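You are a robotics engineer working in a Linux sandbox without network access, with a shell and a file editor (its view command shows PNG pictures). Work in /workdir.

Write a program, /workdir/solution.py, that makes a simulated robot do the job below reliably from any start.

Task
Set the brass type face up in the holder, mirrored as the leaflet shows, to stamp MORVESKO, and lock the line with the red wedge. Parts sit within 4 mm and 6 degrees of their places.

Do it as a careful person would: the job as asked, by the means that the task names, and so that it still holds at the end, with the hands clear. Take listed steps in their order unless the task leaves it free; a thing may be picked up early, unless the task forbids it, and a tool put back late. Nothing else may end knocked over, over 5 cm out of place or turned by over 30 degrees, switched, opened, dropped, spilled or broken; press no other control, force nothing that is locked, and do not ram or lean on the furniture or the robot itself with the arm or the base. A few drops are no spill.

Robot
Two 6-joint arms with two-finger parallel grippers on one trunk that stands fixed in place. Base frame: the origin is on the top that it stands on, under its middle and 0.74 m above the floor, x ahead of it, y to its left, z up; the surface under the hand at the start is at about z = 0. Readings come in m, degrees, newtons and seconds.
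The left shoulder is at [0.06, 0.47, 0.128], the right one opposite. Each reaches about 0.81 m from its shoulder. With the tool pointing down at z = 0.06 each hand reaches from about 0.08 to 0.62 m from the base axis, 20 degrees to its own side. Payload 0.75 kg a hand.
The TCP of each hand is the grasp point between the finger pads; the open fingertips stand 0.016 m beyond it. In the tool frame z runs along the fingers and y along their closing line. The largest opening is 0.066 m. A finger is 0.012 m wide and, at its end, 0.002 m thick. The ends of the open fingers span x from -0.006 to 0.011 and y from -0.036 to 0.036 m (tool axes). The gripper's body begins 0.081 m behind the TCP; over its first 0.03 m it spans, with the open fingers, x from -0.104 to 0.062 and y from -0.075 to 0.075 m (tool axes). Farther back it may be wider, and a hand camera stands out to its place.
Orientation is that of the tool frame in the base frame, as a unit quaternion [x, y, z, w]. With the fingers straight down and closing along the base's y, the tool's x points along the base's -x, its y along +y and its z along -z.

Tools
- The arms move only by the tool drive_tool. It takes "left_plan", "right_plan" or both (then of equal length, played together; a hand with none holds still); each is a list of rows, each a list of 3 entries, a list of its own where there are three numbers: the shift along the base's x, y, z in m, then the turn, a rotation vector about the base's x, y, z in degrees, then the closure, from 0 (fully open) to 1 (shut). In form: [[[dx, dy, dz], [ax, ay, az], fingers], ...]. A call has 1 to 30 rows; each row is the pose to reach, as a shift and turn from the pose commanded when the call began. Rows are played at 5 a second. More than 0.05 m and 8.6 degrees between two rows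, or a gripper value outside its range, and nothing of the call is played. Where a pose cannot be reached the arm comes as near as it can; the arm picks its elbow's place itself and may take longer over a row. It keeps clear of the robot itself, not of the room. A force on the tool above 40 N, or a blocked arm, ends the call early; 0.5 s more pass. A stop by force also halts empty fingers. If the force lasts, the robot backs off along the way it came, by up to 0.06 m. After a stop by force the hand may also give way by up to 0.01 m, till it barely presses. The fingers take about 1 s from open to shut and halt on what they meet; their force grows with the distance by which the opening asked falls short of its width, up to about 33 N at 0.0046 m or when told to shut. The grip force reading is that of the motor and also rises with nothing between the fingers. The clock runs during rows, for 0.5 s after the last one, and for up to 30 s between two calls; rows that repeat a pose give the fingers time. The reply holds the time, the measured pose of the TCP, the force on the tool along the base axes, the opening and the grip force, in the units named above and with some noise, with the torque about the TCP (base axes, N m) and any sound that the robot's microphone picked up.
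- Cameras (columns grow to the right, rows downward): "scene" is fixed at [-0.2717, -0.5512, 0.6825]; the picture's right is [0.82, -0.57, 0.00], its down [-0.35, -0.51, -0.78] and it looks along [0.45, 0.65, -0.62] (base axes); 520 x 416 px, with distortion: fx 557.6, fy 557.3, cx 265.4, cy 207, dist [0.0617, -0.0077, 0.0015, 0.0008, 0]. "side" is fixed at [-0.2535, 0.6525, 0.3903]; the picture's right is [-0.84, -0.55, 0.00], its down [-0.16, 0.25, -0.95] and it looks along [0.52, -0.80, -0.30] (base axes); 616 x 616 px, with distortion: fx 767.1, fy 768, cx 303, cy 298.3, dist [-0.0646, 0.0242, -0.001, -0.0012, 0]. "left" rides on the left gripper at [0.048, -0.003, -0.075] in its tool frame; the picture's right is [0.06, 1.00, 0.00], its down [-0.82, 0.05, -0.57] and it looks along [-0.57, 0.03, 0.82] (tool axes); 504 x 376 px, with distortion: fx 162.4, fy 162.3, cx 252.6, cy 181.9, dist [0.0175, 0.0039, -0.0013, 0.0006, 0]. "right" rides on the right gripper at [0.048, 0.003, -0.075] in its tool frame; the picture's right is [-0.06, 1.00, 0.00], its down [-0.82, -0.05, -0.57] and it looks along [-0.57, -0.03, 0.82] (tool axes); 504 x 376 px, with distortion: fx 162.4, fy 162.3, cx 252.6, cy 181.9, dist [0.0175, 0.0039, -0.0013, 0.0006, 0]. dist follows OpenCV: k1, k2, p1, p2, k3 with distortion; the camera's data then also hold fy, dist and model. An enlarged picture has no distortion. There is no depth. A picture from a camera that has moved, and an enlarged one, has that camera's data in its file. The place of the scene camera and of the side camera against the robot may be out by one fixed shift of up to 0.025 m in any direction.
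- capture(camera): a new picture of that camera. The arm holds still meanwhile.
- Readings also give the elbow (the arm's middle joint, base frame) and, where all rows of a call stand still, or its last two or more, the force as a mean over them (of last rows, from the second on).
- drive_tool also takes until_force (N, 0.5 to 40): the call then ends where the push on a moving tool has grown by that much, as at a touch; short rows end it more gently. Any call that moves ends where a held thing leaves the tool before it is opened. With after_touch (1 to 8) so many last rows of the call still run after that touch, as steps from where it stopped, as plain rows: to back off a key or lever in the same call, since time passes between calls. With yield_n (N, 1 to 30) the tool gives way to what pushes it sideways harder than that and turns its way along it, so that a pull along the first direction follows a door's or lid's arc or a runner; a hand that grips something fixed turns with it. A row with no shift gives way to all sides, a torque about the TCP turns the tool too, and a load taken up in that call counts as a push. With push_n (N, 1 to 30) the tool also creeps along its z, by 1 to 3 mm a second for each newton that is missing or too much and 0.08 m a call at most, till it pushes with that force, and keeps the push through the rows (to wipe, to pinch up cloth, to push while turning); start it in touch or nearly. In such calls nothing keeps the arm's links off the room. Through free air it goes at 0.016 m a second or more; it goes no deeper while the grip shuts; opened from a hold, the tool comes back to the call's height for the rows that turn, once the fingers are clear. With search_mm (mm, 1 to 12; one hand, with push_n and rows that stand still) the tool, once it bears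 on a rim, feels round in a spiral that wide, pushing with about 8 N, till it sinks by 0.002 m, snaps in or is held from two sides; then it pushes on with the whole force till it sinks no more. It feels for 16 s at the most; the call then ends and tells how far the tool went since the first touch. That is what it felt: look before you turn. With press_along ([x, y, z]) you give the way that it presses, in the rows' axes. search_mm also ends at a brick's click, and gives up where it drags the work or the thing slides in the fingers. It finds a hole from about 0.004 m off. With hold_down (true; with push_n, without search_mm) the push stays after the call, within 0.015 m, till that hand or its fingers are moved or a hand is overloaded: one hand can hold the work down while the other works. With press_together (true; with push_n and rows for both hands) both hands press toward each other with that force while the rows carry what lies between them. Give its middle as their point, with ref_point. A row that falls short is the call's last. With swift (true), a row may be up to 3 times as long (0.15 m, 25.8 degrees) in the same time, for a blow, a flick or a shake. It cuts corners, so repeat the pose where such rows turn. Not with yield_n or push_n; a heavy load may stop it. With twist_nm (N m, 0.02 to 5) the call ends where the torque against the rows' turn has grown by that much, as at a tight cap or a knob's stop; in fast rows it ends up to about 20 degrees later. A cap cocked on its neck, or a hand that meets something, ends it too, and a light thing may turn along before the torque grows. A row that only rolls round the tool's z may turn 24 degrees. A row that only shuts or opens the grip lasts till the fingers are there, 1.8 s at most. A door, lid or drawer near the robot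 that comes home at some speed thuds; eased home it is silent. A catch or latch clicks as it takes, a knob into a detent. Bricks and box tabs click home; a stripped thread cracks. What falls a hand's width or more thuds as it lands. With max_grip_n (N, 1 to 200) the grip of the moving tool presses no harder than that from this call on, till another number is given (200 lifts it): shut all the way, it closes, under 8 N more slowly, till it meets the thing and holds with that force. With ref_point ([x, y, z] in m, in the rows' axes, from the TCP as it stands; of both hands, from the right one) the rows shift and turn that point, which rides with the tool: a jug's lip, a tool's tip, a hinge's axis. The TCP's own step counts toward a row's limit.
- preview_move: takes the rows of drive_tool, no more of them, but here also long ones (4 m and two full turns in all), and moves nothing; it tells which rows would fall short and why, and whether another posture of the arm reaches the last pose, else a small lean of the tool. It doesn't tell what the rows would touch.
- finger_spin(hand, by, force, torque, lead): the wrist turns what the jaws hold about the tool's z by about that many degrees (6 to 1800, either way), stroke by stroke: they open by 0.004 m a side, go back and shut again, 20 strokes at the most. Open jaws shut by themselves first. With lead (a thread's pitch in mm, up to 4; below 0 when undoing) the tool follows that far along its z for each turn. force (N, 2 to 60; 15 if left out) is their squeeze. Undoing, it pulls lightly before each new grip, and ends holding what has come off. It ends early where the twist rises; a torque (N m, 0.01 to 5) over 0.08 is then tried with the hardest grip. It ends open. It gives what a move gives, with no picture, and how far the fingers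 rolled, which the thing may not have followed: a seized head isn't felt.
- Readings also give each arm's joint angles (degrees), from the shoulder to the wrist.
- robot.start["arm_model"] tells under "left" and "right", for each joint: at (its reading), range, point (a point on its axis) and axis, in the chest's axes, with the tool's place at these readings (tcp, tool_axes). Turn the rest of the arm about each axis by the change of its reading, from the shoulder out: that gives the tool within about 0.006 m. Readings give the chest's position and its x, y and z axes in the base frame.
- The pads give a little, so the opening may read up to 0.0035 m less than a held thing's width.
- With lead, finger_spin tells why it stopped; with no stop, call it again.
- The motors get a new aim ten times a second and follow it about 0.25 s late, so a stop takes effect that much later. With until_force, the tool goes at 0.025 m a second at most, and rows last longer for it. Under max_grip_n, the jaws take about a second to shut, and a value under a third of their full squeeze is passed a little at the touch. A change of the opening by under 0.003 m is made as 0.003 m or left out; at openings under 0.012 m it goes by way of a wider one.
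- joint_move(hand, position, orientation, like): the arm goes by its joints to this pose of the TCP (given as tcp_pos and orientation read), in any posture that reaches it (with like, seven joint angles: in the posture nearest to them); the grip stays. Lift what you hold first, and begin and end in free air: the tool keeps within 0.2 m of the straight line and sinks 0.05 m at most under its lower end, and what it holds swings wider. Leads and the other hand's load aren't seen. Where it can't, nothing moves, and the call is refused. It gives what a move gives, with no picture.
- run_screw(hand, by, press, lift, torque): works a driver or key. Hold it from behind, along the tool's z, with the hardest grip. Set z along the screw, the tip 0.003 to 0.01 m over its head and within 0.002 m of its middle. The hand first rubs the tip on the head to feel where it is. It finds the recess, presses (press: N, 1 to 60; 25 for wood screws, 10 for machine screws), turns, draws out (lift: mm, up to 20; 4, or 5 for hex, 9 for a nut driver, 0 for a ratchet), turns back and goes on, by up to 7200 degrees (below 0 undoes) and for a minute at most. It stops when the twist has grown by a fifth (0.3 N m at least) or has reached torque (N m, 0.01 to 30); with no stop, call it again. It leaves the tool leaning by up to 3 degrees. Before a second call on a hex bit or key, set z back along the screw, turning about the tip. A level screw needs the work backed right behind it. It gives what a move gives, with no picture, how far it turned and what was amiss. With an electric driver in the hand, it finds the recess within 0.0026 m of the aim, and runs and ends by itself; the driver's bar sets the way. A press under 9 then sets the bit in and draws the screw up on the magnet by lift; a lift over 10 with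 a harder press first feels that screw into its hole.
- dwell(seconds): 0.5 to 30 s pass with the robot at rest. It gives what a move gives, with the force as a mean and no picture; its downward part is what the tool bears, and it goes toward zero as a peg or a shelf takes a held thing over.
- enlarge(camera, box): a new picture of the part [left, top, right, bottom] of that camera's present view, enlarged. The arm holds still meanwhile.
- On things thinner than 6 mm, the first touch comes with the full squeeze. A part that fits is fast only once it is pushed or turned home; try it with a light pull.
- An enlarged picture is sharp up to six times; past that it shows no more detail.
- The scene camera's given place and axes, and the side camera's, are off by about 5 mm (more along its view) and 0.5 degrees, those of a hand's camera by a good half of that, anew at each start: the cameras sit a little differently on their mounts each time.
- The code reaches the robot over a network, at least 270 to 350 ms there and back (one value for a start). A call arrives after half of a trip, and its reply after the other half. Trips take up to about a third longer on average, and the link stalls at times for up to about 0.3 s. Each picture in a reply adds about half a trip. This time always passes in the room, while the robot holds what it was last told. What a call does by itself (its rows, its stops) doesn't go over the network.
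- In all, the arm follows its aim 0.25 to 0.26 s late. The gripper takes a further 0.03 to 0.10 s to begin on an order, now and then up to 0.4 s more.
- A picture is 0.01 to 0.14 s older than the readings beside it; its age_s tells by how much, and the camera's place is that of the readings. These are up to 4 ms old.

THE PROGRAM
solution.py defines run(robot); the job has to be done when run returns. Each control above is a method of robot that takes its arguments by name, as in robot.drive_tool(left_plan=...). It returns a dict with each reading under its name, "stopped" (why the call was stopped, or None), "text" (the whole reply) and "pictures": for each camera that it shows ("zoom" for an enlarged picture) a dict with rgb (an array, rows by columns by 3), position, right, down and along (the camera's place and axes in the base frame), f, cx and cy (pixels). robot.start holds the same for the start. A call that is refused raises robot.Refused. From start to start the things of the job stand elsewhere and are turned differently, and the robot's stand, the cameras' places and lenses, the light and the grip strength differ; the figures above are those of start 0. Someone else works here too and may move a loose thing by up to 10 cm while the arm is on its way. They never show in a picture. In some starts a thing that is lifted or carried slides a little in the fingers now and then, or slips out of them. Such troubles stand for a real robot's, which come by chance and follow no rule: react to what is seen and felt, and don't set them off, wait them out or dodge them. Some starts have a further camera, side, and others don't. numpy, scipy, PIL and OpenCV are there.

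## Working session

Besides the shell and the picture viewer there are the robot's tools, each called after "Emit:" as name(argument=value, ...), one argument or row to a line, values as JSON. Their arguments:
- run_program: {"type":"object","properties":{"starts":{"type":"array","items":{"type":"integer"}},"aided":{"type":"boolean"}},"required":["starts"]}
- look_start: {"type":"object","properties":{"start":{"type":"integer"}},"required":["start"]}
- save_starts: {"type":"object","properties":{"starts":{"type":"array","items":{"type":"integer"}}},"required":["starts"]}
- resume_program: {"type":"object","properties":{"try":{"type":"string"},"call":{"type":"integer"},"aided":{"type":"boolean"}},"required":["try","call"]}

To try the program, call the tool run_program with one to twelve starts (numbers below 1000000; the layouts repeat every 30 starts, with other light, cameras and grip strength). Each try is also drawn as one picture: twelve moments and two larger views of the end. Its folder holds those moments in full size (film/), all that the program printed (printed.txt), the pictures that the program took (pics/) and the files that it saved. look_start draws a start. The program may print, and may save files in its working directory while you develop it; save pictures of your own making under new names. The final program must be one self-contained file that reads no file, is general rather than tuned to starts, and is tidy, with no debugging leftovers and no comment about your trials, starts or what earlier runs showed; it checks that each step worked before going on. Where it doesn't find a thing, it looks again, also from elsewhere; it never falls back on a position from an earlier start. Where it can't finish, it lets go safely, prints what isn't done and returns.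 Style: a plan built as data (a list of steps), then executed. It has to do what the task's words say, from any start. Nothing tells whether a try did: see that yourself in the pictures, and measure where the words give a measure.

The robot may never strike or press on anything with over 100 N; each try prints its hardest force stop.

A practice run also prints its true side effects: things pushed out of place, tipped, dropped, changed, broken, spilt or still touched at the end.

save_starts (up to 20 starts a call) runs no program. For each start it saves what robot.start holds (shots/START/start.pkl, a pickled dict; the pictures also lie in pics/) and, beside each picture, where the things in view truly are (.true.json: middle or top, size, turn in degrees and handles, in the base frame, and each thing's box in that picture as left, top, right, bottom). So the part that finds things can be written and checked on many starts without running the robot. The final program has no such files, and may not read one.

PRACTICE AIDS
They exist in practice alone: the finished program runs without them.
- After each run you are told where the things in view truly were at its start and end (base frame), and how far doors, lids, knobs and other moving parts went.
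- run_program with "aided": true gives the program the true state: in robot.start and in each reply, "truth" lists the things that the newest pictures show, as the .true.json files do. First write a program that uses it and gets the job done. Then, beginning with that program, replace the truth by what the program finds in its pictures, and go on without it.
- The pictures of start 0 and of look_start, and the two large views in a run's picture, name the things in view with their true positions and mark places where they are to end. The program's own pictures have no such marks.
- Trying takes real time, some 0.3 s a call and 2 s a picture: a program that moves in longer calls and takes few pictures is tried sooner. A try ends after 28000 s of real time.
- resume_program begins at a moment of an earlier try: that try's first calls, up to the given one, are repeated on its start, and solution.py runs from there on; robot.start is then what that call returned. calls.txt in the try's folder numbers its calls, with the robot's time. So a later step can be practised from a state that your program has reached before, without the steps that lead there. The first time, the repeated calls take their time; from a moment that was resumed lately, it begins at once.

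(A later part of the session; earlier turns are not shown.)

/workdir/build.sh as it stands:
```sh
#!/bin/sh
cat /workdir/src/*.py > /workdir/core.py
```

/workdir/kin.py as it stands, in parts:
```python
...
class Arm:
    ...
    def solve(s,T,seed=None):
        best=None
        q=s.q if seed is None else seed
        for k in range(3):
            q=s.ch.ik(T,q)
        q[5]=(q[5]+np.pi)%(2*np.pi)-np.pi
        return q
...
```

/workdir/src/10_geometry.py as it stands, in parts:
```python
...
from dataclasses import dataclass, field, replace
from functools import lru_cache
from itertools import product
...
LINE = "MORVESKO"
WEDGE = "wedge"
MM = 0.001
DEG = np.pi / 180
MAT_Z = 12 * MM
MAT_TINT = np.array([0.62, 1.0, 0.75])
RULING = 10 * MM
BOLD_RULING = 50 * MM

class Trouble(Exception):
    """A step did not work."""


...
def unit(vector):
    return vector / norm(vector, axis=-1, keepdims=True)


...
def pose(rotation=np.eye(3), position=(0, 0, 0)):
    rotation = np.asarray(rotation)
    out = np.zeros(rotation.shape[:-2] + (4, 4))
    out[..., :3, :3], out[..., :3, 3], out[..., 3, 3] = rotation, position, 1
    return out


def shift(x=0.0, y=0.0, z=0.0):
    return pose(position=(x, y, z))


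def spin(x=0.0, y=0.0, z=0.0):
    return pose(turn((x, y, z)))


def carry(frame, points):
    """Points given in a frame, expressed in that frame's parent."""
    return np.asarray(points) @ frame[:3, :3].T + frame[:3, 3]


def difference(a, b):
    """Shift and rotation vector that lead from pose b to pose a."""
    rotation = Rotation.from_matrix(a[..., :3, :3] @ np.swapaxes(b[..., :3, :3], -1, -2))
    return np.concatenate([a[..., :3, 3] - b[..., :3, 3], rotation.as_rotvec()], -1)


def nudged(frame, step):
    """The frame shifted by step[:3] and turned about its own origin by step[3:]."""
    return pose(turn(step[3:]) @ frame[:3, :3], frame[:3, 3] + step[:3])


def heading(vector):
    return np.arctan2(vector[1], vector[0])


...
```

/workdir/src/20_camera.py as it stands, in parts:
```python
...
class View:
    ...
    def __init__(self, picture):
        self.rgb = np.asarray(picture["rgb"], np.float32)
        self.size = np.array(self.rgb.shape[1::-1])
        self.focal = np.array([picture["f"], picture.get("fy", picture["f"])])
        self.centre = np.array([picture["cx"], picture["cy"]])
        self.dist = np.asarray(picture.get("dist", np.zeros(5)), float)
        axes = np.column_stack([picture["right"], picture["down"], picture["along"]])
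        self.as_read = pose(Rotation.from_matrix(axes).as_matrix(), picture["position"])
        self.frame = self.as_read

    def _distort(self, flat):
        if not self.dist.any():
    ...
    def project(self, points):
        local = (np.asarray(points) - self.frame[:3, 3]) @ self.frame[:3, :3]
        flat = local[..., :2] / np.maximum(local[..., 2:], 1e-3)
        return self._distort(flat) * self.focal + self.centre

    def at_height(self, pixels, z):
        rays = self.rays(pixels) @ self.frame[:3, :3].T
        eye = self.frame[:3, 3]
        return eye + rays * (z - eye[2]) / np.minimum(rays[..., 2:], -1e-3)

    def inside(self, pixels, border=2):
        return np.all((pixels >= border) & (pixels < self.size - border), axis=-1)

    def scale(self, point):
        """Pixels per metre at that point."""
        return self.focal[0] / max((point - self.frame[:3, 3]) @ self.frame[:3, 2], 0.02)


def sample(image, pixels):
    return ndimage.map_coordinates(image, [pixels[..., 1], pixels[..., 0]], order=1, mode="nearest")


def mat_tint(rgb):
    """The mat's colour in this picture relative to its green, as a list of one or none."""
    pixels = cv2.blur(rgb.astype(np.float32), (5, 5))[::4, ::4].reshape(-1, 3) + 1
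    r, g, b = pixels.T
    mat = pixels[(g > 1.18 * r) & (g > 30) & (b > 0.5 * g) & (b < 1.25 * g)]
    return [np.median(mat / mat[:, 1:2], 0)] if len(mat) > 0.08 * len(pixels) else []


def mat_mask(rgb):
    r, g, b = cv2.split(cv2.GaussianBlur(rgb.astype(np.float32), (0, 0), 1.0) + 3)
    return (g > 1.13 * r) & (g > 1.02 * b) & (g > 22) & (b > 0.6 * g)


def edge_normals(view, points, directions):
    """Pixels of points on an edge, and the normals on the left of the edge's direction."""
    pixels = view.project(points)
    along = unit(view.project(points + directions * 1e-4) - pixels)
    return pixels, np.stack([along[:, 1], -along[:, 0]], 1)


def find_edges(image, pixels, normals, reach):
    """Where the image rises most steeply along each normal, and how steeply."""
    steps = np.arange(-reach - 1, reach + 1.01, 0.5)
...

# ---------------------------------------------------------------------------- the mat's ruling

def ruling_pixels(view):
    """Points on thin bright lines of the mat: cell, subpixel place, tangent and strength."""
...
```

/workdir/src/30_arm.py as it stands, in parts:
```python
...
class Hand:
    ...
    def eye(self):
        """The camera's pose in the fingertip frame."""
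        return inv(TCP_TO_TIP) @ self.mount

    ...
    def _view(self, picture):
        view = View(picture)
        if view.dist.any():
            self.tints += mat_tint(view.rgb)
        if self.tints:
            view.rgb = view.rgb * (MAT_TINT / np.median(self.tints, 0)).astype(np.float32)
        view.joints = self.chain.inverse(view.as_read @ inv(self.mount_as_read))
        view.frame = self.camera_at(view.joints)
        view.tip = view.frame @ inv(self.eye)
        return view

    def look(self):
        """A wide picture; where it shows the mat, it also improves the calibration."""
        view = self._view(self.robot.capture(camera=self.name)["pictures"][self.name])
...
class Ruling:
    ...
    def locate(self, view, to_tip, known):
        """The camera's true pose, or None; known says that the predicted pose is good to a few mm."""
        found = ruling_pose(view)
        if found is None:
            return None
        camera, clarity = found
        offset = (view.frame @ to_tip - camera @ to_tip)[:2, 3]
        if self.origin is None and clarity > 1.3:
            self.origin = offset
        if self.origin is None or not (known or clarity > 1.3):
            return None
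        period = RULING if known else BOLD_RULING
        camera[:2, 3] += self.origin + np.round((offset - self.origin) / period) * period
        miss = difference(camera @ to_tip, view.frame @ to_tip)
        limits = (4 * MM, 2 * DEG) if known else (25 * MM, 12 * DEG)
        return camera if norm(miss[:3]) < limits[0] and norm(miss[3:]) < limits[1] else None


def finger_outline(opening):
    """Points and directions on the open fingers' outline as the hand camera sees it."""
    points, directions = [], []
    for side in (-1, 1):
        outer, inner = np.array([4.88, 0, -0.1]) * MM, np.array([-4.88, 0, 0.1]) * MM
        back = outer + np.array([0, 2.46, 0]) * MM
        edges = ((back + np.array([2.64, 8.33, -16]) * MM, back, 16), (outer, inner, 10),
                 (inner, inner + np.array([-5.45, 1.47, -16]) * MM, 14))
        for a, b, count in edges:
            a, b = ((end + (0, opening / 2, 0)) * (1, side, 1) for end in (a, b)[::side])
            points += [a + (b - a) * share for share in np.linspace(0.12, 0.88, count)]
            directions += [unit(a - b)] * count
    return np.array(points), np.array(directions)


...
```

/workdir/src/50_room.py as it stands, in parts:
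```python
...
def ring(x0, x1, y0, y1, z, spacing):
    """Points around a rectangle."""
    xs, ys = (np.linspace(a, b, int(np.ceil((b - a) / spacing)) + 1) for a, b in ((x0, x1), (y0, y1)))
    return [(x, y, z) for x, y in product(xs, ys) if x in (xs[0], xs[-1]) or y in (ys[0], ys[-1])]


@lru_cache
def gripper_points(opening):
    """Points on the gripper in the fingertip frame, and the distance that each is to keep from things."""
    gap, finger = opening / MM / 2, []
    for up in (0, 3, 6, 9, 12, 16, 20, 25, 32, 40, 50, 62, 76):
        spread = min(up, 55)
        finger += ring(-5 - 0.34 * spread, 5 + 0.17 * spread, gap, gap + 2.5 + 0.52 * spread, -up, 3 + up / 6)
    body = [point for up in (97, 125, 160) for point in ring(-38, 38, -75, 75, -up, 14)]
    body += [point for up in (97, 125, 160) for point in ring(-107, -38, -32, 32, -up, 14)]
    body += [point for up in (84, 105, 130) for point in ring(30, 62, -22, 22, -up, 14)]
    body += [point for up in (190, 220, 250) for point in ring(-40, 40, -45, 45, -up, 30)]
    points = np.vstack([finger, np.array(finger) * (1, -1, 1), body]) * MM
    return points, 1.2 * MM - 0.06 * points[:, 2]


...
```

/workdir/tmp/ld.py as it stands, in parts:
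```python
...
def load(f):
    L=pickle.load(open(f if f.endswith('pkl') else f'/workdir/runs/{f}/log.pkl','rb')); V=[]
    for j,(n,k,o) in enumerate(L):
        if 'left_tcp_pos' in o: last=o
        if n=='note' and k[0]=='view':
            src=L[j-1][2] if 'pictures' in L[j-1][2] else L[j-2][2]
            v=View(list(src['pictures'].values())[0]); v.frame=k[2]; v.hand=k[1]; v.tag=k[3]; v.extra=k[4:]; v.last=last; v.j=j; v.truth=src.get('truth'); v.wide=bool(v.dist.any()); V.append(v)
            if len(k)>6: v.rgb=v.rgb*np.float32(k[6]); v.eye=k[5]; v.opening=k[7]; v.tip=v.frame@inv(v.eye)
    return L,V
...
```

View /workdir/tmp/a.png

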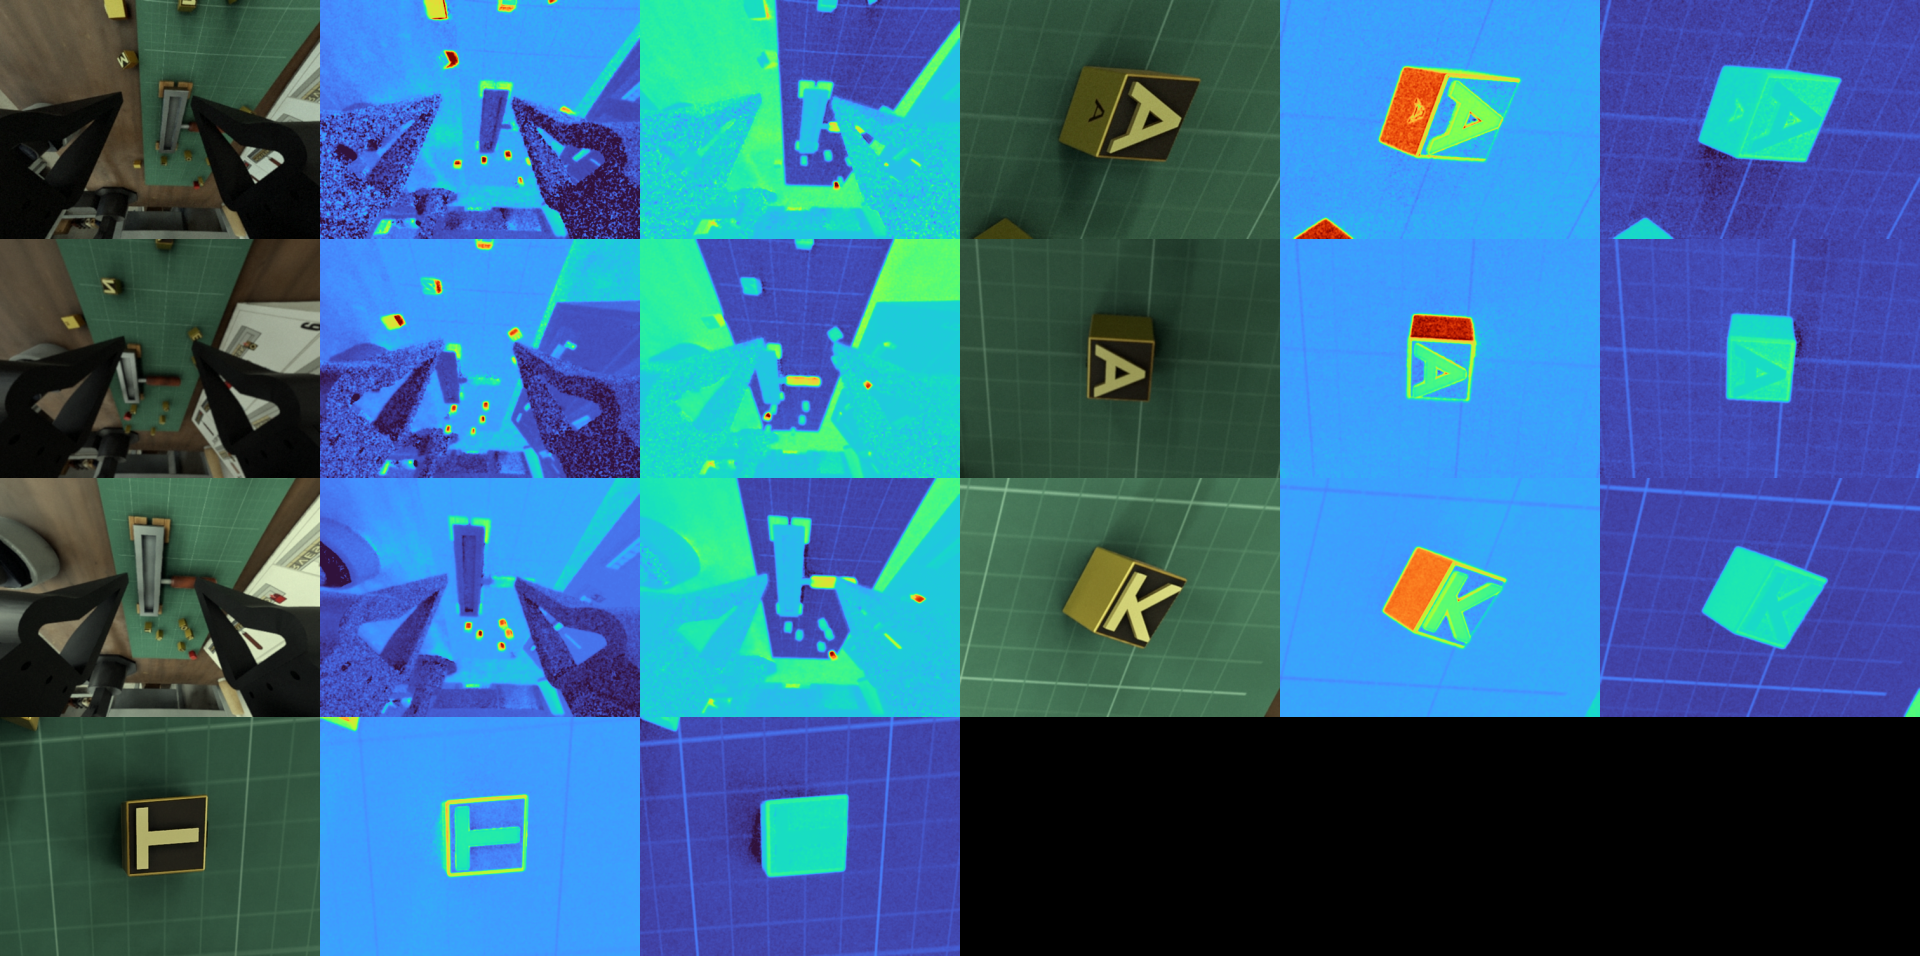

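```bash
cd /workdir && python - <<'EOF'
s=open('src/10_geometry.py').read()
s=s.replace("[0.62, 1.0, 0.75]","[0.66, 1.0, 0.82]").replace("import lru_cache","import cached_property, lru_cache")
s=s.replace('''

class Trouble(''','''
TYPE_DEPTH, TYPE_HEIGHT, RELIEF = 18 * MM, 21 * MM, 2 * MM
TYPE_WIDTHS = {"M": 19.0, "O": 17.2, "R": 14.9, "V": 16.1, "E": 13.2, "S": 14.0, "K": 15.5,
               "N": 16.7, "A": 18.0, "T": 14.5, UNREAD: 17.0}
WEDGE_SIZE = np.array([20, 18, 20.5]) * MM

# The holder's frame lies in the middle of the slot's mouth, with x toward the handle.
HOLDER_TOP = MAT_Z + 24 * MM
HOLDER_HALF = np.array([20.3, 86.1]) * MM
SLOT_HALF_LENGTH, SLOT_DEPTH = 74.3 * MM, 12 * MM

# Outlines of the mirrored faces in tenths of a millimetre, counterclockwise around the metal.
GLYPHS = {
    "M": [[-80, 70, -80, -70, -55, -70, -55, 23, 0, -54, 55, 24, 55, -70, 80, -70, 80, 70, 55, 70, 0, -10, -55, 70]],
    "O": [[value for angle in np.arange(20) * sense * np.pi / 10 for value in (a * np.cos(angle), b * np.sin(angle))]
          for a, b, sense in ((72, 70, 1), (46, 44, -1))],
    "R": [[60, 70, -13, 69, -28, 64, -43, 55, -50, 46, -56, 34, -56, 19, -50, 7, -40, -4, -20, -14, -60, -62,
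           -61, -70, -32, -70, 10, -18, 35, -18, 35, -69, 60, -69],
          [-30, 28, -24, 36, -10, 43, 34, 44, 35, 9, 1, 8, -14, 11, -27, 19]],
    "V": [[-66, 70, -10, -68, 10, -69, 67, 70, 40, 70, 0, -25, -39, 69]],
    "E": [[-52, 70, -51, 44, 26, 44, 26, 13, -32, 12, -31, -13, 26, -13, 26, -44, -52, -44, -52, -70, 52, -70, 52, 70]],
    "S": [[-5, 70, -25, 66, -42, 56, -50, 44, -30, 28, -24, 36, -15, 42, -4, 44, 10, 44, 26, 35, 27, 26, 22, 20,
           12, 16, -20, 11, -38, 2, -51, -12, -55, -30, -48, -47, -34, -60, -16, -67, 4, -68, 23, -65, 40, -56,
           50, -42, 30, -27, 24, -35, 14, -40, -10, -42, -26, -33, -27, -24, -22, -18, -14, -14, 20, -9, 38, -1,
           50, 13, 54, 32, 48, 49, 34, 62, 16, 69]],
    "K": [[-63, 69, -62, 60, 2, 8, -63, -62, -63, -69, -34, -69, 21, -9, 38, -22, 38, -69, 63, -69, 63, 69,
           38, 69, 37, 12, -33, 70]],
    "N": [[-69, 69, -69, -69, -43, -70, 43, 29, 43, -69, 69, -69, 69, 69, 44, 70, -43, -29, -43, 69]],
    "A": [[-9, 69, -75, -64, -76, -70, -48, -70, -33, -40, 33, -39, 49, -70, 75, -70, 75, -64, 10, 69],
          [0, 30, 21, -14, -21, -13]],
    "T": [[-58, 70, -57, 42, -13, 43, -13, -70, 13, -70, 13, 42, 58, 42, 58, 69]],
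}


class Trouble(''').replace('''WEDGE = "wedge"
''','''WEDGE, UNREAD = "wedge", "unread type"
''')
open('src/10_geometry.py','w').write(s)
s=open('src/20_camera.py').read()
s=s.replace('''        return self.focal[0] / max((point - self.frame[:3, 3]) @ self.frame[:3, 2], 0.02)
''','''        return self.focal[0] / max((point - self.frame[:3, 3]) @ self.frame[:3, 2], 0.02)

    def facing(self, frame):
        """Cosine between a frame's z axis and the way to the camera."""
        return frame[:3, 2] @ unit(self.frame[:3, 3] - frame[:3, 3])

    @cached_property
    def _logs(self):
        return cv2.split(np.log(cv2.GaussianBlur(self.rgb, (0, 0), 0.8) + 6))

    @cached_property
    def light(self):
        return cv2.GaussianBlur(np.sqrt(self.rgb[..., :2].sum(2)), (0, 0), 0.8)

    @cached_property
    def brass(self):
        r, g, b = self._logs
        return np.clip((g - b - 0.7 * np.abs(r - g - 0.1)) / 0.4, 0, 1)

    @cached_property
    def red(self):
        r, g, b = self._logs
        return np.clip((r - g - np.abs(g - b) - 0.2) / 0.7, 0, 1)

    @cached_property
    def grey(self):
        r, g, b = self._logs
        return np.clip(1.2 - np.hypot(r - g, g - b) / 0.35, 0, 1)
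''')
s=s.replace("return (g > 1.13 * r) & (g > 1.02 * b) & (g > 22) & (b > 0.6 * g)","return (g > 1.13 * r) & (g > 1.02 * b) & (g > 22) & (b > 0.65 * g)").replace("rgb.astype(np.float32)","rgb")
s=s.replace('''

# ---------------------------------------------------------------------------- the mat's ruling''','''

def along_edges(loops, spacing):
    """Points and directions along closed outlines."""
    points, directions = [], []
    for loop in loops:
        for a, b in zip(loop, np.roll(loop, -1, 0)):
            count = max(1, int(norm(b - a) / spacing))
            points += [a + (b - a) * (k + 0.5) / count for k in range(count)]
            directions += [unit(b - a)] * count
    return np.array(points), np.array(directions)


def fit_edges(frame, outline, sources, spread, reaches):
    """Move a frame till its outline lies on rising edges of the sources (view, image, least rise).

    spread says how far each degree of freedom may go. Returns the frame and the share of points that fit.
    """
    step, share = np.zeros(6), 0.0
    for reach in reaches:
        moved, slopes, misses, found = nudged(frame, step), [], [], []
        points, directions = carry(moved, outline[0]), outline[1] @ moved[:3, :3].T
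        for view, image, least_rise in sources:
            pixels, normals = edge_normals(view, points, directions)
            scale = view.scale(moved[:3, 3])
            edges, rise = find_edges(image, pixels, normals, max(reach * scale, 1.5))
            shown = view.shows(pixels)
            gradient = np.stack([((view.project(points + axis) - pixels) * normals).sum(1)
                                 for axis in np.eye(3) * 1e-5], 1) / 1e-5 / scale
            slopes += list(np.hstack([gradient, np.cross(points - moved[:3, 3], gradient)])[shown])
            misses += list(((edges - pixels) * normals).sum(1)[shown] / scale)
            found += list(rise[shown] > least_rise)
        if sum(found) < 12:
            return frame, 0.0
        slopes, misses, prior = np.array(slopes), np.array(misses), np.diag(1 / np.square(spread))
        weighted = slopes.T * np.array(found) / (1 + (misses / (0.4 * reach)) ** 2) / (0.3 * MM) ** 2
        step += np.linalg.solve(weighted @ slopes + prior, weighted @ misses - prior @ step)
        share = np.mean(np.array(found) & (np.abs(misses) < 0.6 * reach))
    return nudged(frame, step), share


# ---------------------------------------------------------------------------- the mat's ruling''')
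s=s.replace('''    def inside(self, pixels, border=2):
        return np.all((pixels >= border) & (pixels < self.size - border), axis=-1)
''','''    def hide(self, points):
        """Mark what lies behind these points' hull as not to be seen."""
        pixels = np.clip(self.project(points), -5000, 5000).astype(np.int32)
        cv2.fillConvexPoly(self.visible, cv2.convexHull(pixels), 0)

    def shows(self, pixels):
        column, row = np.moveaxis(np.clip(np.round(pixels), 0, self.size - 1).astype(int), -1, 0)
        return self.visible[row, column] > 0
''').replace('''        self.frame = self.as_read
''','''        self.frame = self.as_read
        self.visible = np.pad(np.ones(self.size[::-1] - 4, np.uint8), 2)
''')
open('src/20_camera.py','w').write(s)
s=open('src/30_arm.py').read()
s=s.replace('''        view.tip = view.frame @ inv(self.eye)
        return view
''','''        view.tip = view.frame @ inv(self.eye)
        for finger in finger_points(self.opening):
            view.hide(carry(view.tip, finger))
        return view
''')
old=s[s.index("        if self.origin is None and clarity"):s.index("def finger_outline")]
s=s.replace(old,'''        if self.origin is None and clarity > 1.45:
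            self.origin = offset
        if self.origin is None or not (known or clarity > 1.45):
            return None
        period, limit = (BOLD_RULING, 9 * MM if known else 25 * MM) if clarity > 1.45 else (RULING, 2.5 * MM)
        camera[:2, 3] += self.origin + np.round((offset - self.origin) / period) * period
        miss = difference(camera @ to_tip, view.frame @ to_tip)
        return camera if norm(miss[:3]) < limit and norm(miss[3:]) < (3 if known else 12) * DEG else None


''')
open('src/30_arm.py','w').write(s)
s=open('src/50_room.py').read()
old=s[s.index("@lru_cache"):s.index("    body = [point")]
s=s.replace(old,'''def finger_points(opening):
    """Points on each of the two fingers, in the fingertip frame."""
    gap, finger = opening / MM / 2, []
    for up in (0, 3, 6, 9, 12, 16, 20, 25, 32, 40, 50, 62, 76):
        spread = min(up, 55)
        finger += ring(-5 - 0.34 * spread, 5 + 0.17 * spread, gap, gap + 2.5 + 0.52 * spread, -up, 3 + up / 6)
    return [np.array(finger) * (MM, side * MM, MM) for side in (1, -1)]


@lru_cache
def gripper_points(opening):
    """Points on the gripper in the fingertip frame, and the distance that each is to keep from things."""
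''').replace("np.vstack([finger, np.array(finger) * (1, -1, 1), body]) * MM","np.vstack([*finger_points(opening), np.array(body) * MM])")
open('src/50_room.py','w').write(s)
EOF
cat > src/40_seeing.py <<'EOF'
# ---------------------------------------------------------------------------- types and wedge

ON_A_PLANE = np.array([5 * MM, 5 * MM, 1e-5, 1e-4, 1e-4, 0.2])
UPRIGHT = np.array([5 * MM, 5 * MM, 5 * MM, 1e-4, 1e-4, 0.2])
ANY_WAY = np.array([5 * MM, 5 * MM, 5 * MM, 0.3, 0.3, 0.3])
GLYPH_CELL, GLYPH_CELLS = 0.6 * MM, 43
TO_GLYPH = shift(z=TYPE_HEIGHT / 2 + RELIEF)
COMPASS = np.array([(np.cos(angle), np.sin(angle)) for angle in np.arange(24) * 15 * DEG])
FACES = [spin(), spin(x=np.pi), spin(x=np.pi / 2), spin(x=-np.pi / 2), spin(y=np.pi / 2), spin(y=-np.pi / 2)]


def rectangle(x, y, z=0.0):
    return np.array([(x, y, z), (-x, y, z), (-x, -y, z), (x, -y, z)])


def glyph_loops(letter):
    return [np.pad(np.reshape(loop, (-1, 2)) * 0.1 * MM, ((0, 0), (0, 1))) for loop in GLYPHS[letter]]


def size_of(kind):
    return WEDGE_SIZE if kind == WEDGE else np.array([TYPE_WIDTHS[kind] * MM, TYPE_DEPTH, TYPE_HEIGHT])


def hull_of(kind, width=None):
    """Corners of a piece around the middle of its body."""
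    x, y, z = size_of(kind) / 2
    if kind == WEDGE:
        levels = ((x - MM, y - MM, z), (x, y, z - MM), (x, y, 8 * MM - z), (8.2 * MM, 8.05 * MM, -z))
        return np.vstack([rectangle(*level) for level in levels])
    x = x if width is None else width / 2
    relief = rectangle(x - 2.2 * MM, 6.3 * MM) if kind == UNREAD else glyph_loops(kind)[0]
    return np.vstack([rectangle(x, y, z), rectangle(x, y, -z), carry(TO_GLYPH, relief)])


@dataclass(eq=False)
class Piece:
    """A type or the wedge: x runs along the line, y toward the letter's top, z toward its face."""
    kind: str
    frame: np.ndarray
    sure: bool = True
    sense_known: bool = True

    @property
    def place(self):
        return self.frame[:3, 3]

    @property
    def upright(self):
        return self.frame[2, 2] > np.cos(8 * DEG)

    @property
    def foot(self):
        return carry(self.frame, hull_of(self.kind))[:, 2].min()

    @property
    def box(self):
        if not self.sure:
            return shift(*self.place), np.full(3, 15 * MM)
        relief = 0 if self.kind == WEDGE else RELIEF / 2
        return self.frame @ shift(z=relief), size_of(self.kind) / 2 + (0, 0, relief)


def colour_of(view, kind):
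    return view.red if kind == WEDGE else view.brass


def patches(view, kind, gap):
    """Pixels of each connected patch of a piece's colour; gaps of so many pixels are bridged."""
    mask = ((colour_of(view, kind) > 0.5) & (view.visible > 0)).astype(np.uint8)
    mask = cv2.morphologyEx(mask, cv2.MORPH_OPEN, np.ones((2, 2), np.uint8), anchor=(0, 0)) if gap > 3 else mask
    joined = cv2.morphologyEx(mask, cv2.MORPH_CLOSE, np.ones((gap | 1, gap | 1), np.uint8))
    labels = cv2.connectedComponents(joined)[1] * mask
    return [np.argwhere(labels == label)[:, ::-1] for label in np.flatnonzero(np.bincount(labels.ravel()) >= 12) if label]


def spot_pieces(view):
    """Rough places of what looks like a type or the wedge in a wide picture."""
    found = []
    for kind in (UNREAD, WEDGE):
        for patch in patches(view, kind, 3):
            hull = cv2.convexHull(patch.astype(np.int32))[:, 0]
            outline = view.at_height(hull, MAT_Z + 10 * MM)
            moments = cv2.moments((outline[:, :2] / MM).astype(np.float32))
            if moments["m00"] > 60 and norm(np.ptp(outline, axis=0)) < 0.1:
                place = np.array([moments["m10"], moments["m01"], 0]) / moments["m00"] * MM + (0, 0, outline[0, 2])
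                if view.facing(shift(*place)) > np.cos(58 * DEG):
                    found.append(Piece(kind, shift(*place), sure=False))
    return found


def flattened(view, image, frame, xs, ys):
    """The image as it lies on a frame's xy plane."""
    grid = np.stack([*np.meshgrid(xs, ys), np.zeros((len(ys), len(xs)))], -1)
    return sample(image, view.project(carry(frame, grid)))


@lru_cache
def glyph_templates(angles):
    """Normalised pictures of each face at each angle, and the masks of those faces."""
    keys, pictures, masks, fine = list(product(GLYPHS, angles)), [], [], 4
    for letter, angle in keys:
        layers = []
        for loops in (glyph_loops(letter), [rectangle(*(size_of(letter)[:2] / 2 - 0.6 * MM))]):
            canvas = np.zeros((GLYPH_CELLS * fine,) * 2, np.float32)
            cells = [carry(spin(z=angle * DEG), loop)[:, :2] / GLYPH_CELL + GLYPH_CELLS / 2 for loop in loops]
            cv2.fillPoly(canvas, [np.round(loop * fine - 0.5).astype(np.int32) for loop in cells], 1)
            layers.append(cv2.resize(canvas, (GLYPH_CELLS,) * 2, interpolation=cv2.INTER_AREA).ravel())
        glyph, face = layers[0], (layers[1] > 0.5).astype(np.float32)
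        pictures.append(unit((glyph - glyph[face > 0].mean()) * face))
        masks.append(face)
    return keys, np.array(pictures).T, np.array(masks).T


def read_glyph(view, face, span, angles=tuple(range(0, 360, 6))):
    """Best match of a letter on the plane of a face frame within span: score, letter and the piece's frame."""
    reach = int(span / GLYPH_CELL)
    steps = np.arange(-reach - GLYPH_CELLS // 2, reach + GLYPH_CELLS // 2 + 1) * GLYPH_CELL
    image = cv2.GaussianBlur(view.light, (0, 0), 0.35 * GLYPH_CELL * view.scale(face[:3, 3]))
    patch = flattened(view, image, face, steps, steps)
    windows = np.lib.stride_tricks.sliding_window_view(patch - patch.mean(), (GLYPH_CELLS,) * 2)
    windows = windows.reshape(-1, GLYPH_CELLS ** 2)
    keys, pictures, masks = glyph_templates(angles)
    scatter = windows ** 2 @ masks - (windows @ masks) ** 2 / masks.sum(0)
    scores = windows @ pictures / np.sqrt(np.maximum(scatter, 0) + 0.1 * masks.sum(0))
    window, best = np.unravel_index(scores.argmax(), scores.shape)
    y, x = (np.array(divmod(window, 2 * reach + 1)) - reach) * GLYPH_CELL
    letter, angle = keys[best]
    return scores[window, best], letter, face @ shift(x, y) @ spin(z=angle * DEG) @ inv(TO_GLYPH)


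def fit_glyph(view, letter, frame, spread, reaches=(1.2, 0.8, 0.6, 0.5, 0.5)):
    """Refine a type's frame by the edges of its letter."""
    face, share = fit_edges(frame @ TO_GLYPH, along_edges(glyph_loops(letter), 0.8 * MM), [(view, view.light, 0.25)],
                            spread, np.array(reaches) * MM)
    return face @ inv(TO_GLYPH), share


def read_upright(view, place, span=8 * MM):
    """The standing type whose middle is near the line of sight to a place, or None."""
    pixel = view.project(place)
    faces = [shift(*view.at_height(pixel, floor + TYPE_HEIGHT / 2)) @ TO_GLYPH for floor in (MAT_Z, 0)]
    score, letter, frame = max((read_glyph(view, face, span) for face in faces), key=lambda match: match[0])
    frame, share = fit_glyph(view, letter, frame, UPRIGHT)
    if score < 0.75 or share < 0.7 or abs(fit_glyph(view, letter, frame, ANY_WAY)[0][2, 2]) < np.cos(6 * DEG):
        return None
    return Piece(letter, frame, sense_known=letter not in "OSN")


def settle_sense(piece, view):
    """Tell the ends of a symmetric letter apart by the label on the side below its foot."""
    for flip in (spin(), spin(z=np.pi)):
        side = piece.frame @ flip @ shift(y=-TYPE_DEPTH / 2) @ spin(x=np.pi / 2)
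        if piece.sense_known or view.facing(side) < 0.3:
            continue
        xs, ys = np.arange(-4.5, 4.6, 0.25) * MM, np.arange(0, 8.6, 0.25) * MM
        if not view.shows(view.project(carry(side, rectangle(5 * MM, 8 * MM)))).all():
            continue
        patch = flattened(view, view.light, side, xs, ys)
        ink = cv2.morphologyEx(patch, cv2.MORPH_BLACKHAT, np.ones((9, 9), np.uint8)) / np.median(patch)
        piece.ink = np.percentile(ink, 92)
        if flattened(view, view.brass, side, xs, ys).mean() > 0.8:
            piece.frame = piece.frame @ flip @ spin(z=0 if piece.ink > 0.12 else np.pi)
            piece.sense_known = True


class Silhouette:
    """How far a piece's patch of colour reaches in each direction of a picture."""

    def __init__(self, view, kind, place):
        self.view, self.scale, self.extent = view, view.scale(place), None
        middle = view.project(place)
        near = [patch for patch in patches(view, kind, int(2.5 * MM * self.scale))
                if len(patch) > (6 * MM * self.scale) ** 2 and norm(patch - middle, axis=1).min() < 12 * MM * self.scale]
        if near:
            patch = min(near, key=lambda patch: norm(patch.mean(0) - middle))
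            self.extent = (patch @ COMPASS.T).max(0) + 0.5
            self.middle = 2 * (self.extent @ COMPASS) / len(COMPASS)
            self.cut = ~view.shows(patch[(patch @ COMPASS.T).argmax(0)] + 3 * COMPASS)

    def misses(self, points):
        """By how many millimetres the points' hull exceeds the patch."""
        excess = ((self.view.project(points) @ COMPASS.T).max(-2) - self.extent) / self.scale / MM
        return np.where(self.cut, np.minimum(excess, 0), excess)


def fit_silhouettes(silhouettes, kind, frame, spread, width=None):
    """Refine a piece's frame, and an unread type's width; returns the misfit in millimetres as well."""
    def misfit(x):
        corners = hull_of(kind, None if width is None else np.clip(width + x[6] * 3 * MM, 13 * MM, 19.2 * MM))
        points = carry(nudged(frame, x[:6] * spread), corners)
        return np.concatenate([silhouette.misses(points) for silhouette in silhouettes] + [0.2 * x])

    fit = least_squares(misfit, np.zeros(7), loss="soft_l1", f_scale=0.3, diff_step=1e-3, max_nfev=15)
    return np.minimum(np.abs(fit.fun[:-7]), 1.5).mean(), nudged(frame, fit.x[:6] * spread)


def laid_flat(frame, kind):
    """The frame resting squarely on the mat or the table, if it nearly does; else None."""
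    axis = frame[:3, np.argmax(np.abs(frame[2, :3]))]
    axis = axis * np.sign(axis[2])
    flat = nudged(frame, np.append(np.zeros(3), np.cross(axis, (0, 0, 1))))
    foot = Piece(kind, flat).foot
    floor = min((0, MAT_Z), key=lambda z: abs(z - foot))
    return shift(z=floor - foot) @ flat if axis[2] > np.cos(8 * DEG) and abs(floor - foot) < 3 * MM else None


def rough_frames(silhouettes, kind, width, count):
    """Distinct frames in which a piece would show about these silhouettes."""
    rays = [unit(each.view.frame[:3, :3] @ each.view.rays(each.middle)) for each in silhouettes]
    across = [np.eye(3) - np.outer(ray, ray) for ray in rays]
    middle = np.linalg.solve(sum(across), sum(a @ each.view.frame[:3, 3] for a, each in zip(across, silhouettes)))
    turns = Rotation.from_euler("ZYZ", list(product(range(0, 360, 15), range(0, 181, 15), range(0, 180, 15))), True)
    corners = hull_of(kind, width) @ np.swapaxes(turns.as_matrix(), 1, 2) + middle
    costs = 0
    for silhouette in silhouettes:
        misses = silhouette.misses(corners)
        costs += np.minimum(np.abs(misses - misses @ COMPASS @ COMPASS.T * 2 / len(COMPASS)), 2).mean(1)
    frames = []
    for index in np.argsort(costs):
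        rotation = turns[index].as_matrix()
        if all((np.sum(rotation * other[:3, :3], 0) ** (2, 2, 1)).min() < 0.85 for other in frames):
            frames.append(pose(rotation, middle))
        if len(frames) == count:
            return frames


def make_out(views, kind, place):
    """A piece in any position, from enlarged pictures taken from several sides; or None."""
    silhouettes = [each for each in (Silhouette(view, kind, place) for view in views) if each.extent is not None]
    if len(silhouettes) < 2:
        return None
    fits = [fit_silhouettes(silhouettes, kind, frame, ANY_WAY, width)
            for width in ([None] if kind == WEDGE else [14.5 * MM, 18 * MM])
            for frame in rough_frames(silhouettes, kind, width, 12 if kind == WEDGE else 7)]
    fits.sort(key=lambda fit: fit[0])
    misfit, frame = fits[0]
    if kind != WEDGE:
        faces = [frame @ face @ shift(z=abs(face[:3, 2]) @ size_of(kind) / 2 + RELIEF / 2) for face in FACES]
        quarters = tuple(angle + nudge for angle in range(0, 360, 90) for nudge in (-5, 0, 5))
        matches = [read_glyph(view, face, 4 * MM, quarters) for face in faces for view in views if view.facing(face) > 0.3]
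        score, letter, lettered = max(matches, key=lambda match: match[0])
        unseen = [fit for fit in fits if all(view.facing(fit[1] @ TO_GLYPH) < 0.4 for view in views)]
        if score > 0.7:
            kind, (misfit, frame) = letter, fit_silhouettes(silhouettes, letter, lettered, ANY_WAY)
        elif unseen:
            misfit, frame = unseen[0]
    flat = laid_flat(frame, kind)
    if flat is not None and kind != UNREAD:
        frame = fit_silhouettes(silhouettes, kind, flat, ON_A_PLANE)[1]
    piece = Piece(kind, frame, sense_known=kind not in ("O", "S", "N"))
    piece.misfit, piece.fits = misfit, fits
    return piece if misfit < 0.6 else None


# ---------------------------------------------------------------------------- mat, holder and leaflet

MAP_CELL = 2 * MM
MAP_X, MAP_Y = np.arange(0.03, 0.62, MAP_CELL), np.arange(-0.55, 0.55, MAP_CELL)


def top_view(views, feature, z):
    """A map of a feature at a height, merged from wide pictures; rows run along y."""
    grid = np.stack([*np.meshgrid(MAP_X, MAP_Y), np.full((len(MAP_Y), len(MAP_X)), z)], -1)
    total, weights = 0, 1e-6
    for view in views:
        pixels, sight = view.project(grid), unit(grid - view.frame[:3, 3])
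        weight = view.shows(pixels) * (sight @ view.frame[:3, 2] > 0.4) * (sight[..., 2] < -0.45) * sight[..., 2] ** 6
        total, weights = total + weight * sample(feature(view).astype(np.float32), pixels), weights + weight
    return total / weights


def find_mat(views):
    """Least and greatest x and y of the mat, or None."""
    mat = top_view(views, lambda view: mat_mask(view.rgb), MAT_Z) > 0.5
    xs, ys = MAP_X[mat.sum(0) * MAP_CELL > 0.15], MAP_Y[mat.sum(1) * MAP_CELL > 0.06]
    return np.array([[xs[0], ys[0]], [xs[-1], ys[-1]]]) if len(xs) > 50 and len(ys) > 100 else None


def fit_holder(views, frame, reaches=(2.5, 1.5, 1, 0.8, 0.8)):
    """Refine the holder's frame by the outline of its top; None where it isn't there."""
    outline = along_edges([rectangle(*HOLDER_HALF, -0.4 * MM)], 1.5 * MM)
    spread = np.array([5 * MM, 1.5 * MM, 1e-5, 1e-4, 1e-4, 2 * DEG])
    frame, share = fit_edges(frame, outline, [(view, view.grey, 0.06) for view in views], spread, np.array(reaches) * MM)
    return frame if share > 0.45 else None


def find_holder(views, mat):
    """The holder's frame, or None."""
    grey = top_view(views, lambda view: view.grey, HOLDER_TOP).astype(np.float32)
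    grey *= np.outer((MAP_Y > mat[0, 1]) & (MAP_Y < mat[1, 1]), (MAP_X > mat[0, 0]) & (MAP_X < mat[1, 0]))
    best = (0.45, None)
    for angle in np.arange(-20, 21, 2) * DEG:
        inner, outer = np.zeros((2, 111, 111), np.float32)
        for canvas, half in ((inner, HOLDER_HALF), (outer, HOLDER_HALF + 8 * MM)):
            corners = carry(spin(z=angle), rectangle(*half))[:, :2] / MAP_CELL + 55
            cv2.fillConvexPoly(canvas, np.round(corners).astype(np.int32), 1)
        scores = cv2.filter2D(grey, -1, inner / inner.sum() - (outer - inner) / (outer - inner).sum())
        row, column = np.unravel_index(scores.argmax(), scores.shape)
        if scores[row, column] > best[0]:
            best = scores[row, column], shift(MAP_X[column], MAP_Y[row], HOLDER_TOP) @ spin(z=angle)
    if best[1] is None:
        return None
    near = [view for view in views if view.facing(best[1]) > 0.7]
    return fit_holder(near, best[1], (4, 3, 2, 1.5, 1, 1))


def find_leaflet(views, mat):
    """A box that holds the leaning leaflet; where that isn't seen, a wall behind the whole mat."""
    def paper(view):
        return (view.grey > 0.6) & (view.light > 1.15 * np.median(view.light[mat_mask(view.rgb) | (view.grey < 0.3)]))

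    white = ndimage.binary_opening(top_view(views, paper, 0) * (MAP_X > mat[1, 0]) > 0.5, np.ones((3, 2)))
    ys, xs = MAP_Y[white.any(1)], MAP_X[white.argmax(1)][white.any(1)]
    lines = list(product(mat[1, 0] + np.arange(0, 0.15, 2 * MM), np.tan(np.arange(-15, 15.1, 0.5) * DEG)))
    on_line = [np.abs(xs - x - slope * ys) < 3 * MM for x, slope in lines]
    best = int(np.argmax(np.sum(on_line, 1)))
    (x, slope), ys = lines[best], ys[on_line[best]]
    if len(ys) * MAP_CELL < 0.1:
        x, slope, ys = mat[1, 0] + 15 * MM, 0, mat[:, 1]
    middle, half_width = (ys.min() + ys.max()) / 2, max(np.ptp(ys) / 2, 0.42 - np.ptp(ys) / 2) + 10 * MM
    foot = shift(x + slope * middle - 2 * MM, middle) @ spin(z=-np.arctan(slope)) @ spin(y=26 * DEG)
    return foot @ shift(0.05, 0, 0.14), np.array([0.05, half_width, 0.17])


EOF
./build.sh; cd tmp; python - <<'EOF'
s=open('ld.py').read()
s=s.replace("v.rgb=v.rgb*np.float32(k[6]); v.eye=k[5]; v.opening=k[7]; v.tip=v.frame@inv(v.eye)","""
                g=np.float32(k[6])
                if f.startswith('011'): g=g*np.float32([0.66/0.62,1,0.82/0.75])
                v.rgb=v.rgb*g; v.eye=k[5]; v.opening=k[7]; v.tip=v.frame@inv(v.eye)
                for fg in finger_points(v.opening): v.hide(carry(v.tip,fg))""")
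s+='''
def truths(L):
    seen={}
    for n,k,o in L:
        for t in o.get('truth',[]): seen[(t['name'],tuple(t['centre']))]=t
    return list(seen.values())
'''
open('ld.py','w').write(s)
EOF
cat > p1.py <<'EOF'
from ld import *
import time
for f in sys.argv[1:]:
    L,V=load(f); T=truths(L); tr={t['name']:t for t in T}; S=[v for v in V if v.tag[0]=='survey']
    t0=time.time(); mat=find_mat(S); H=find_holder(S,mat); lf=find_leaflet(S,mat); b=tr['foil type board']['centre']; l=tr['foil type leaflet']
    foot=lf[0]@shift(-0.05,0,-0.14)
    print(f,'mat',((mat-b[:2])/MM).ravel(),'holder',None if H is None else ((H[:2,3]-b[:2])/MM,heading(H[:3,0])/DEG),'leaf',(foot[:2,3]-l['centre'][:2])/MM,heading(foot[:3,0])/DEG-l['yaw']-90,lf[1][1],round(time.time()-t0,1))
    P=np.array([t['centre'] for t in T if t['name'] in('brass type','locking wedge','spare type')]); hit=np.zeros(len(P)); fp=[]
    for v in S:
        for p in spot_pieces(v):
            d=norm(P[:,:2]-p.place[:2],axis=1)
            if d.min()<0.017: hit[d.argmin()]+=1
            else: fp.append((p.kind[0],*np.round((p.place[:2]-b[:2])/MM).astype(int).tolist()))
    print('  hits',hit,'false',fp)
    for v in V:
        if v.tag[0]=='piece' and v.tag[1]['name']!='locking wedge':
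            t=v.tag[1]; c=np.array(t['centre']); t0=time.time()
            face=shift(*v.at_height(v.project(c),MAT_Z+0.0105))@TO_GLYPH; sc=read_glyph(v,face,0.008)
            p=read_upright(v,c)
            if p is None: print('   None',t['tilt'],sc[:2],fit_glyph(v,sc[1],sc[2],UPRIGHT)[1]); continue
            p.ink=None; settle_sense(p,v); a,sh=fit_glyph(v,p.kind,p.frame,ANY_WAY)
            print('  ',p.kind,round(sc[0],2),round(sh,2),(p.place-c)/MM+[0,0,1.5],round((heading(p.frame[:3,0])/DEG-t['yaw']+180)%360-180,1),'tilt',round(np.arccos(a[2,2])/DEG,1),'slant',round(np.arccos(v.facing(p.frame))/DEG),p.sense_known,p.ink,round(time.time()-t0,2))
EOF
python p1.py 011_start1 011_start12
```

```text
011_start1 mat [-118. -340.  120.  340.] holder None leaf [-94.42  -4.  ] 0.5 0.2209999999999998 1.4
  hits [1. 2. 2. 1. 6. 1. 1. 4. 2. 3. 4. 4.] false [('u', -52, 88), ('u', -51, 87), ('u', 191, 109), ('u', -36, 85), ('u', 120, -26), ('u', -29, -71), ('u', 189, 126), ('u', 168, 94), ('u', -69, 91), ('u', -35, 82), ('u', 11, 11), ('u', -29, -74), ('u', 118, -108), ('w', 197, 9), ('u', 224, -349), ('u', -52, -88), ('u', 170, -248), ('u', 170, -188), ('u', -48, -86), ('u', 62, -3), ('u', 169, -174), ('u', 139, -181), ('u', 136, -155), ('u', 135, -114), ('u', 179, -82), ('u', -48, -84), ('u', 132, -95), ('u', 64, -9), ('u', -29, 73), ('w', 168, -152), ('u', 181, -68), ('u', -30, -67), ('u', 172, -6), ('u', -29, 74), ('u', 118, 175), ('w', 184, -49), ('w', 196, 29)]
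   O 0.96 1.0 [0.61 0.1  2.21] -177.6 tilt 1.9 slant 3 False None 0.21
   A 0.94 0.97 [0.65 1.52 4.55] 0.0 tilt 0.9 slant 20 True None 0.1
   None 90 (np.float32(0.52317655), 'A') 0.2692307692307692
   N 0.91 1.0 [ 1.41 -0.17  2.48] -0.1 tilt 2.0 slant 21 True 0.034129422 0.1
   K 0.92 1.0 [-1.64  0.13  4.7 ] -0.2 tilt 0.9 slant 27 True None 0.1
   None 0 (np.float32(0.9403166), 'S') 1.0
   R 0.93 1.0 [-0.71 -0.63  3.41] -0.6 tilt 1.6 slant 18 True None 0.1
   O 0.95 0.98 [-0.69  0.2   2.58] 179.4 tilt 1.1 slant 14 False None 0.1
   T 0.91 1.0 [0.16 0.55 1.21] 0.2 tilt 1.9 slant 22 True None 0.1
011_start12 mat [-120. -340.  120.  340.] holder None leaf [-94.08   7.  ] 0.5 0.2219999999999998 1.4
  hits [3. 2. 3. 2. 1. 4. 4. 3. 2. 4. 4. 3.] false [('u', 54, 424), ('u', 59, 394), ('u', 49, 382), ('u', 80, 341), ('u', -54, 89), ('u', 164, 305), ('u', -54, 87), ('u', 129, 181), ('u', -54, 84), ('u', -82, -71), ('u', -29, -74), ('u', -73, 84), ('u', -35, 83), ('u', -81, -76), ('u', -29, -75), ('w', 216, -28), ('u', 56, -341), ('u', 106, -82), ('u', -54, -87), ('u', 116, -223), ('u', 153, -217), ('u', 170, -142), ('u', -55, -86), ('w', 156, -182), ('u', 179, -115), ('u', -54, -82), ('u', -29, 75), ('u', -82, 75), ('w', 191, -73), ('u', -29, -70), ('u', 114, -18), ('u', 183, -29), ('u', 188, 58), ('u', -29, 78), ('u', -82, 78), ('w', 206, -8)]
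   O 0.95 1.0 [0.74 0.02 1.11] 178.5 tilt 2.1 slant 4 False None 0.1
   K 0.91 0.77 [-1.15  0.65  3.54] 0.4 tilt 2.8 slant 30 True None 0.08
   N 0.96 1.0 [0.74 0.06 1.84] 179.8 tilt 4.6 slant 6 False None 0.09
   V 0.93 0.96 [-4.13 -0.64  7.64] 0.6 tilt 2.2 slant 27 True None 0.09
   R 0.91 1.0 [-0.41  0.51  0.85] 0.3 tilt 0.3 slant 29 True None 0.09
   None 0 (np.float32(0.8861864), 'E') 1.0
   S 0.91 0.99 [-0.22  0.55  1.22] 0.5 tilt 3.4 slant 9 False None 0.09
   O 0.93 1.0 [-0.07  0.49  0.22] -1.3 tilt 0.2 slant 23 False None 0.09
   T 0.91 1.0 [-0.17  0.46 -0.14] 0.3 tilt 2.7 slant 6 True None 0.08
```

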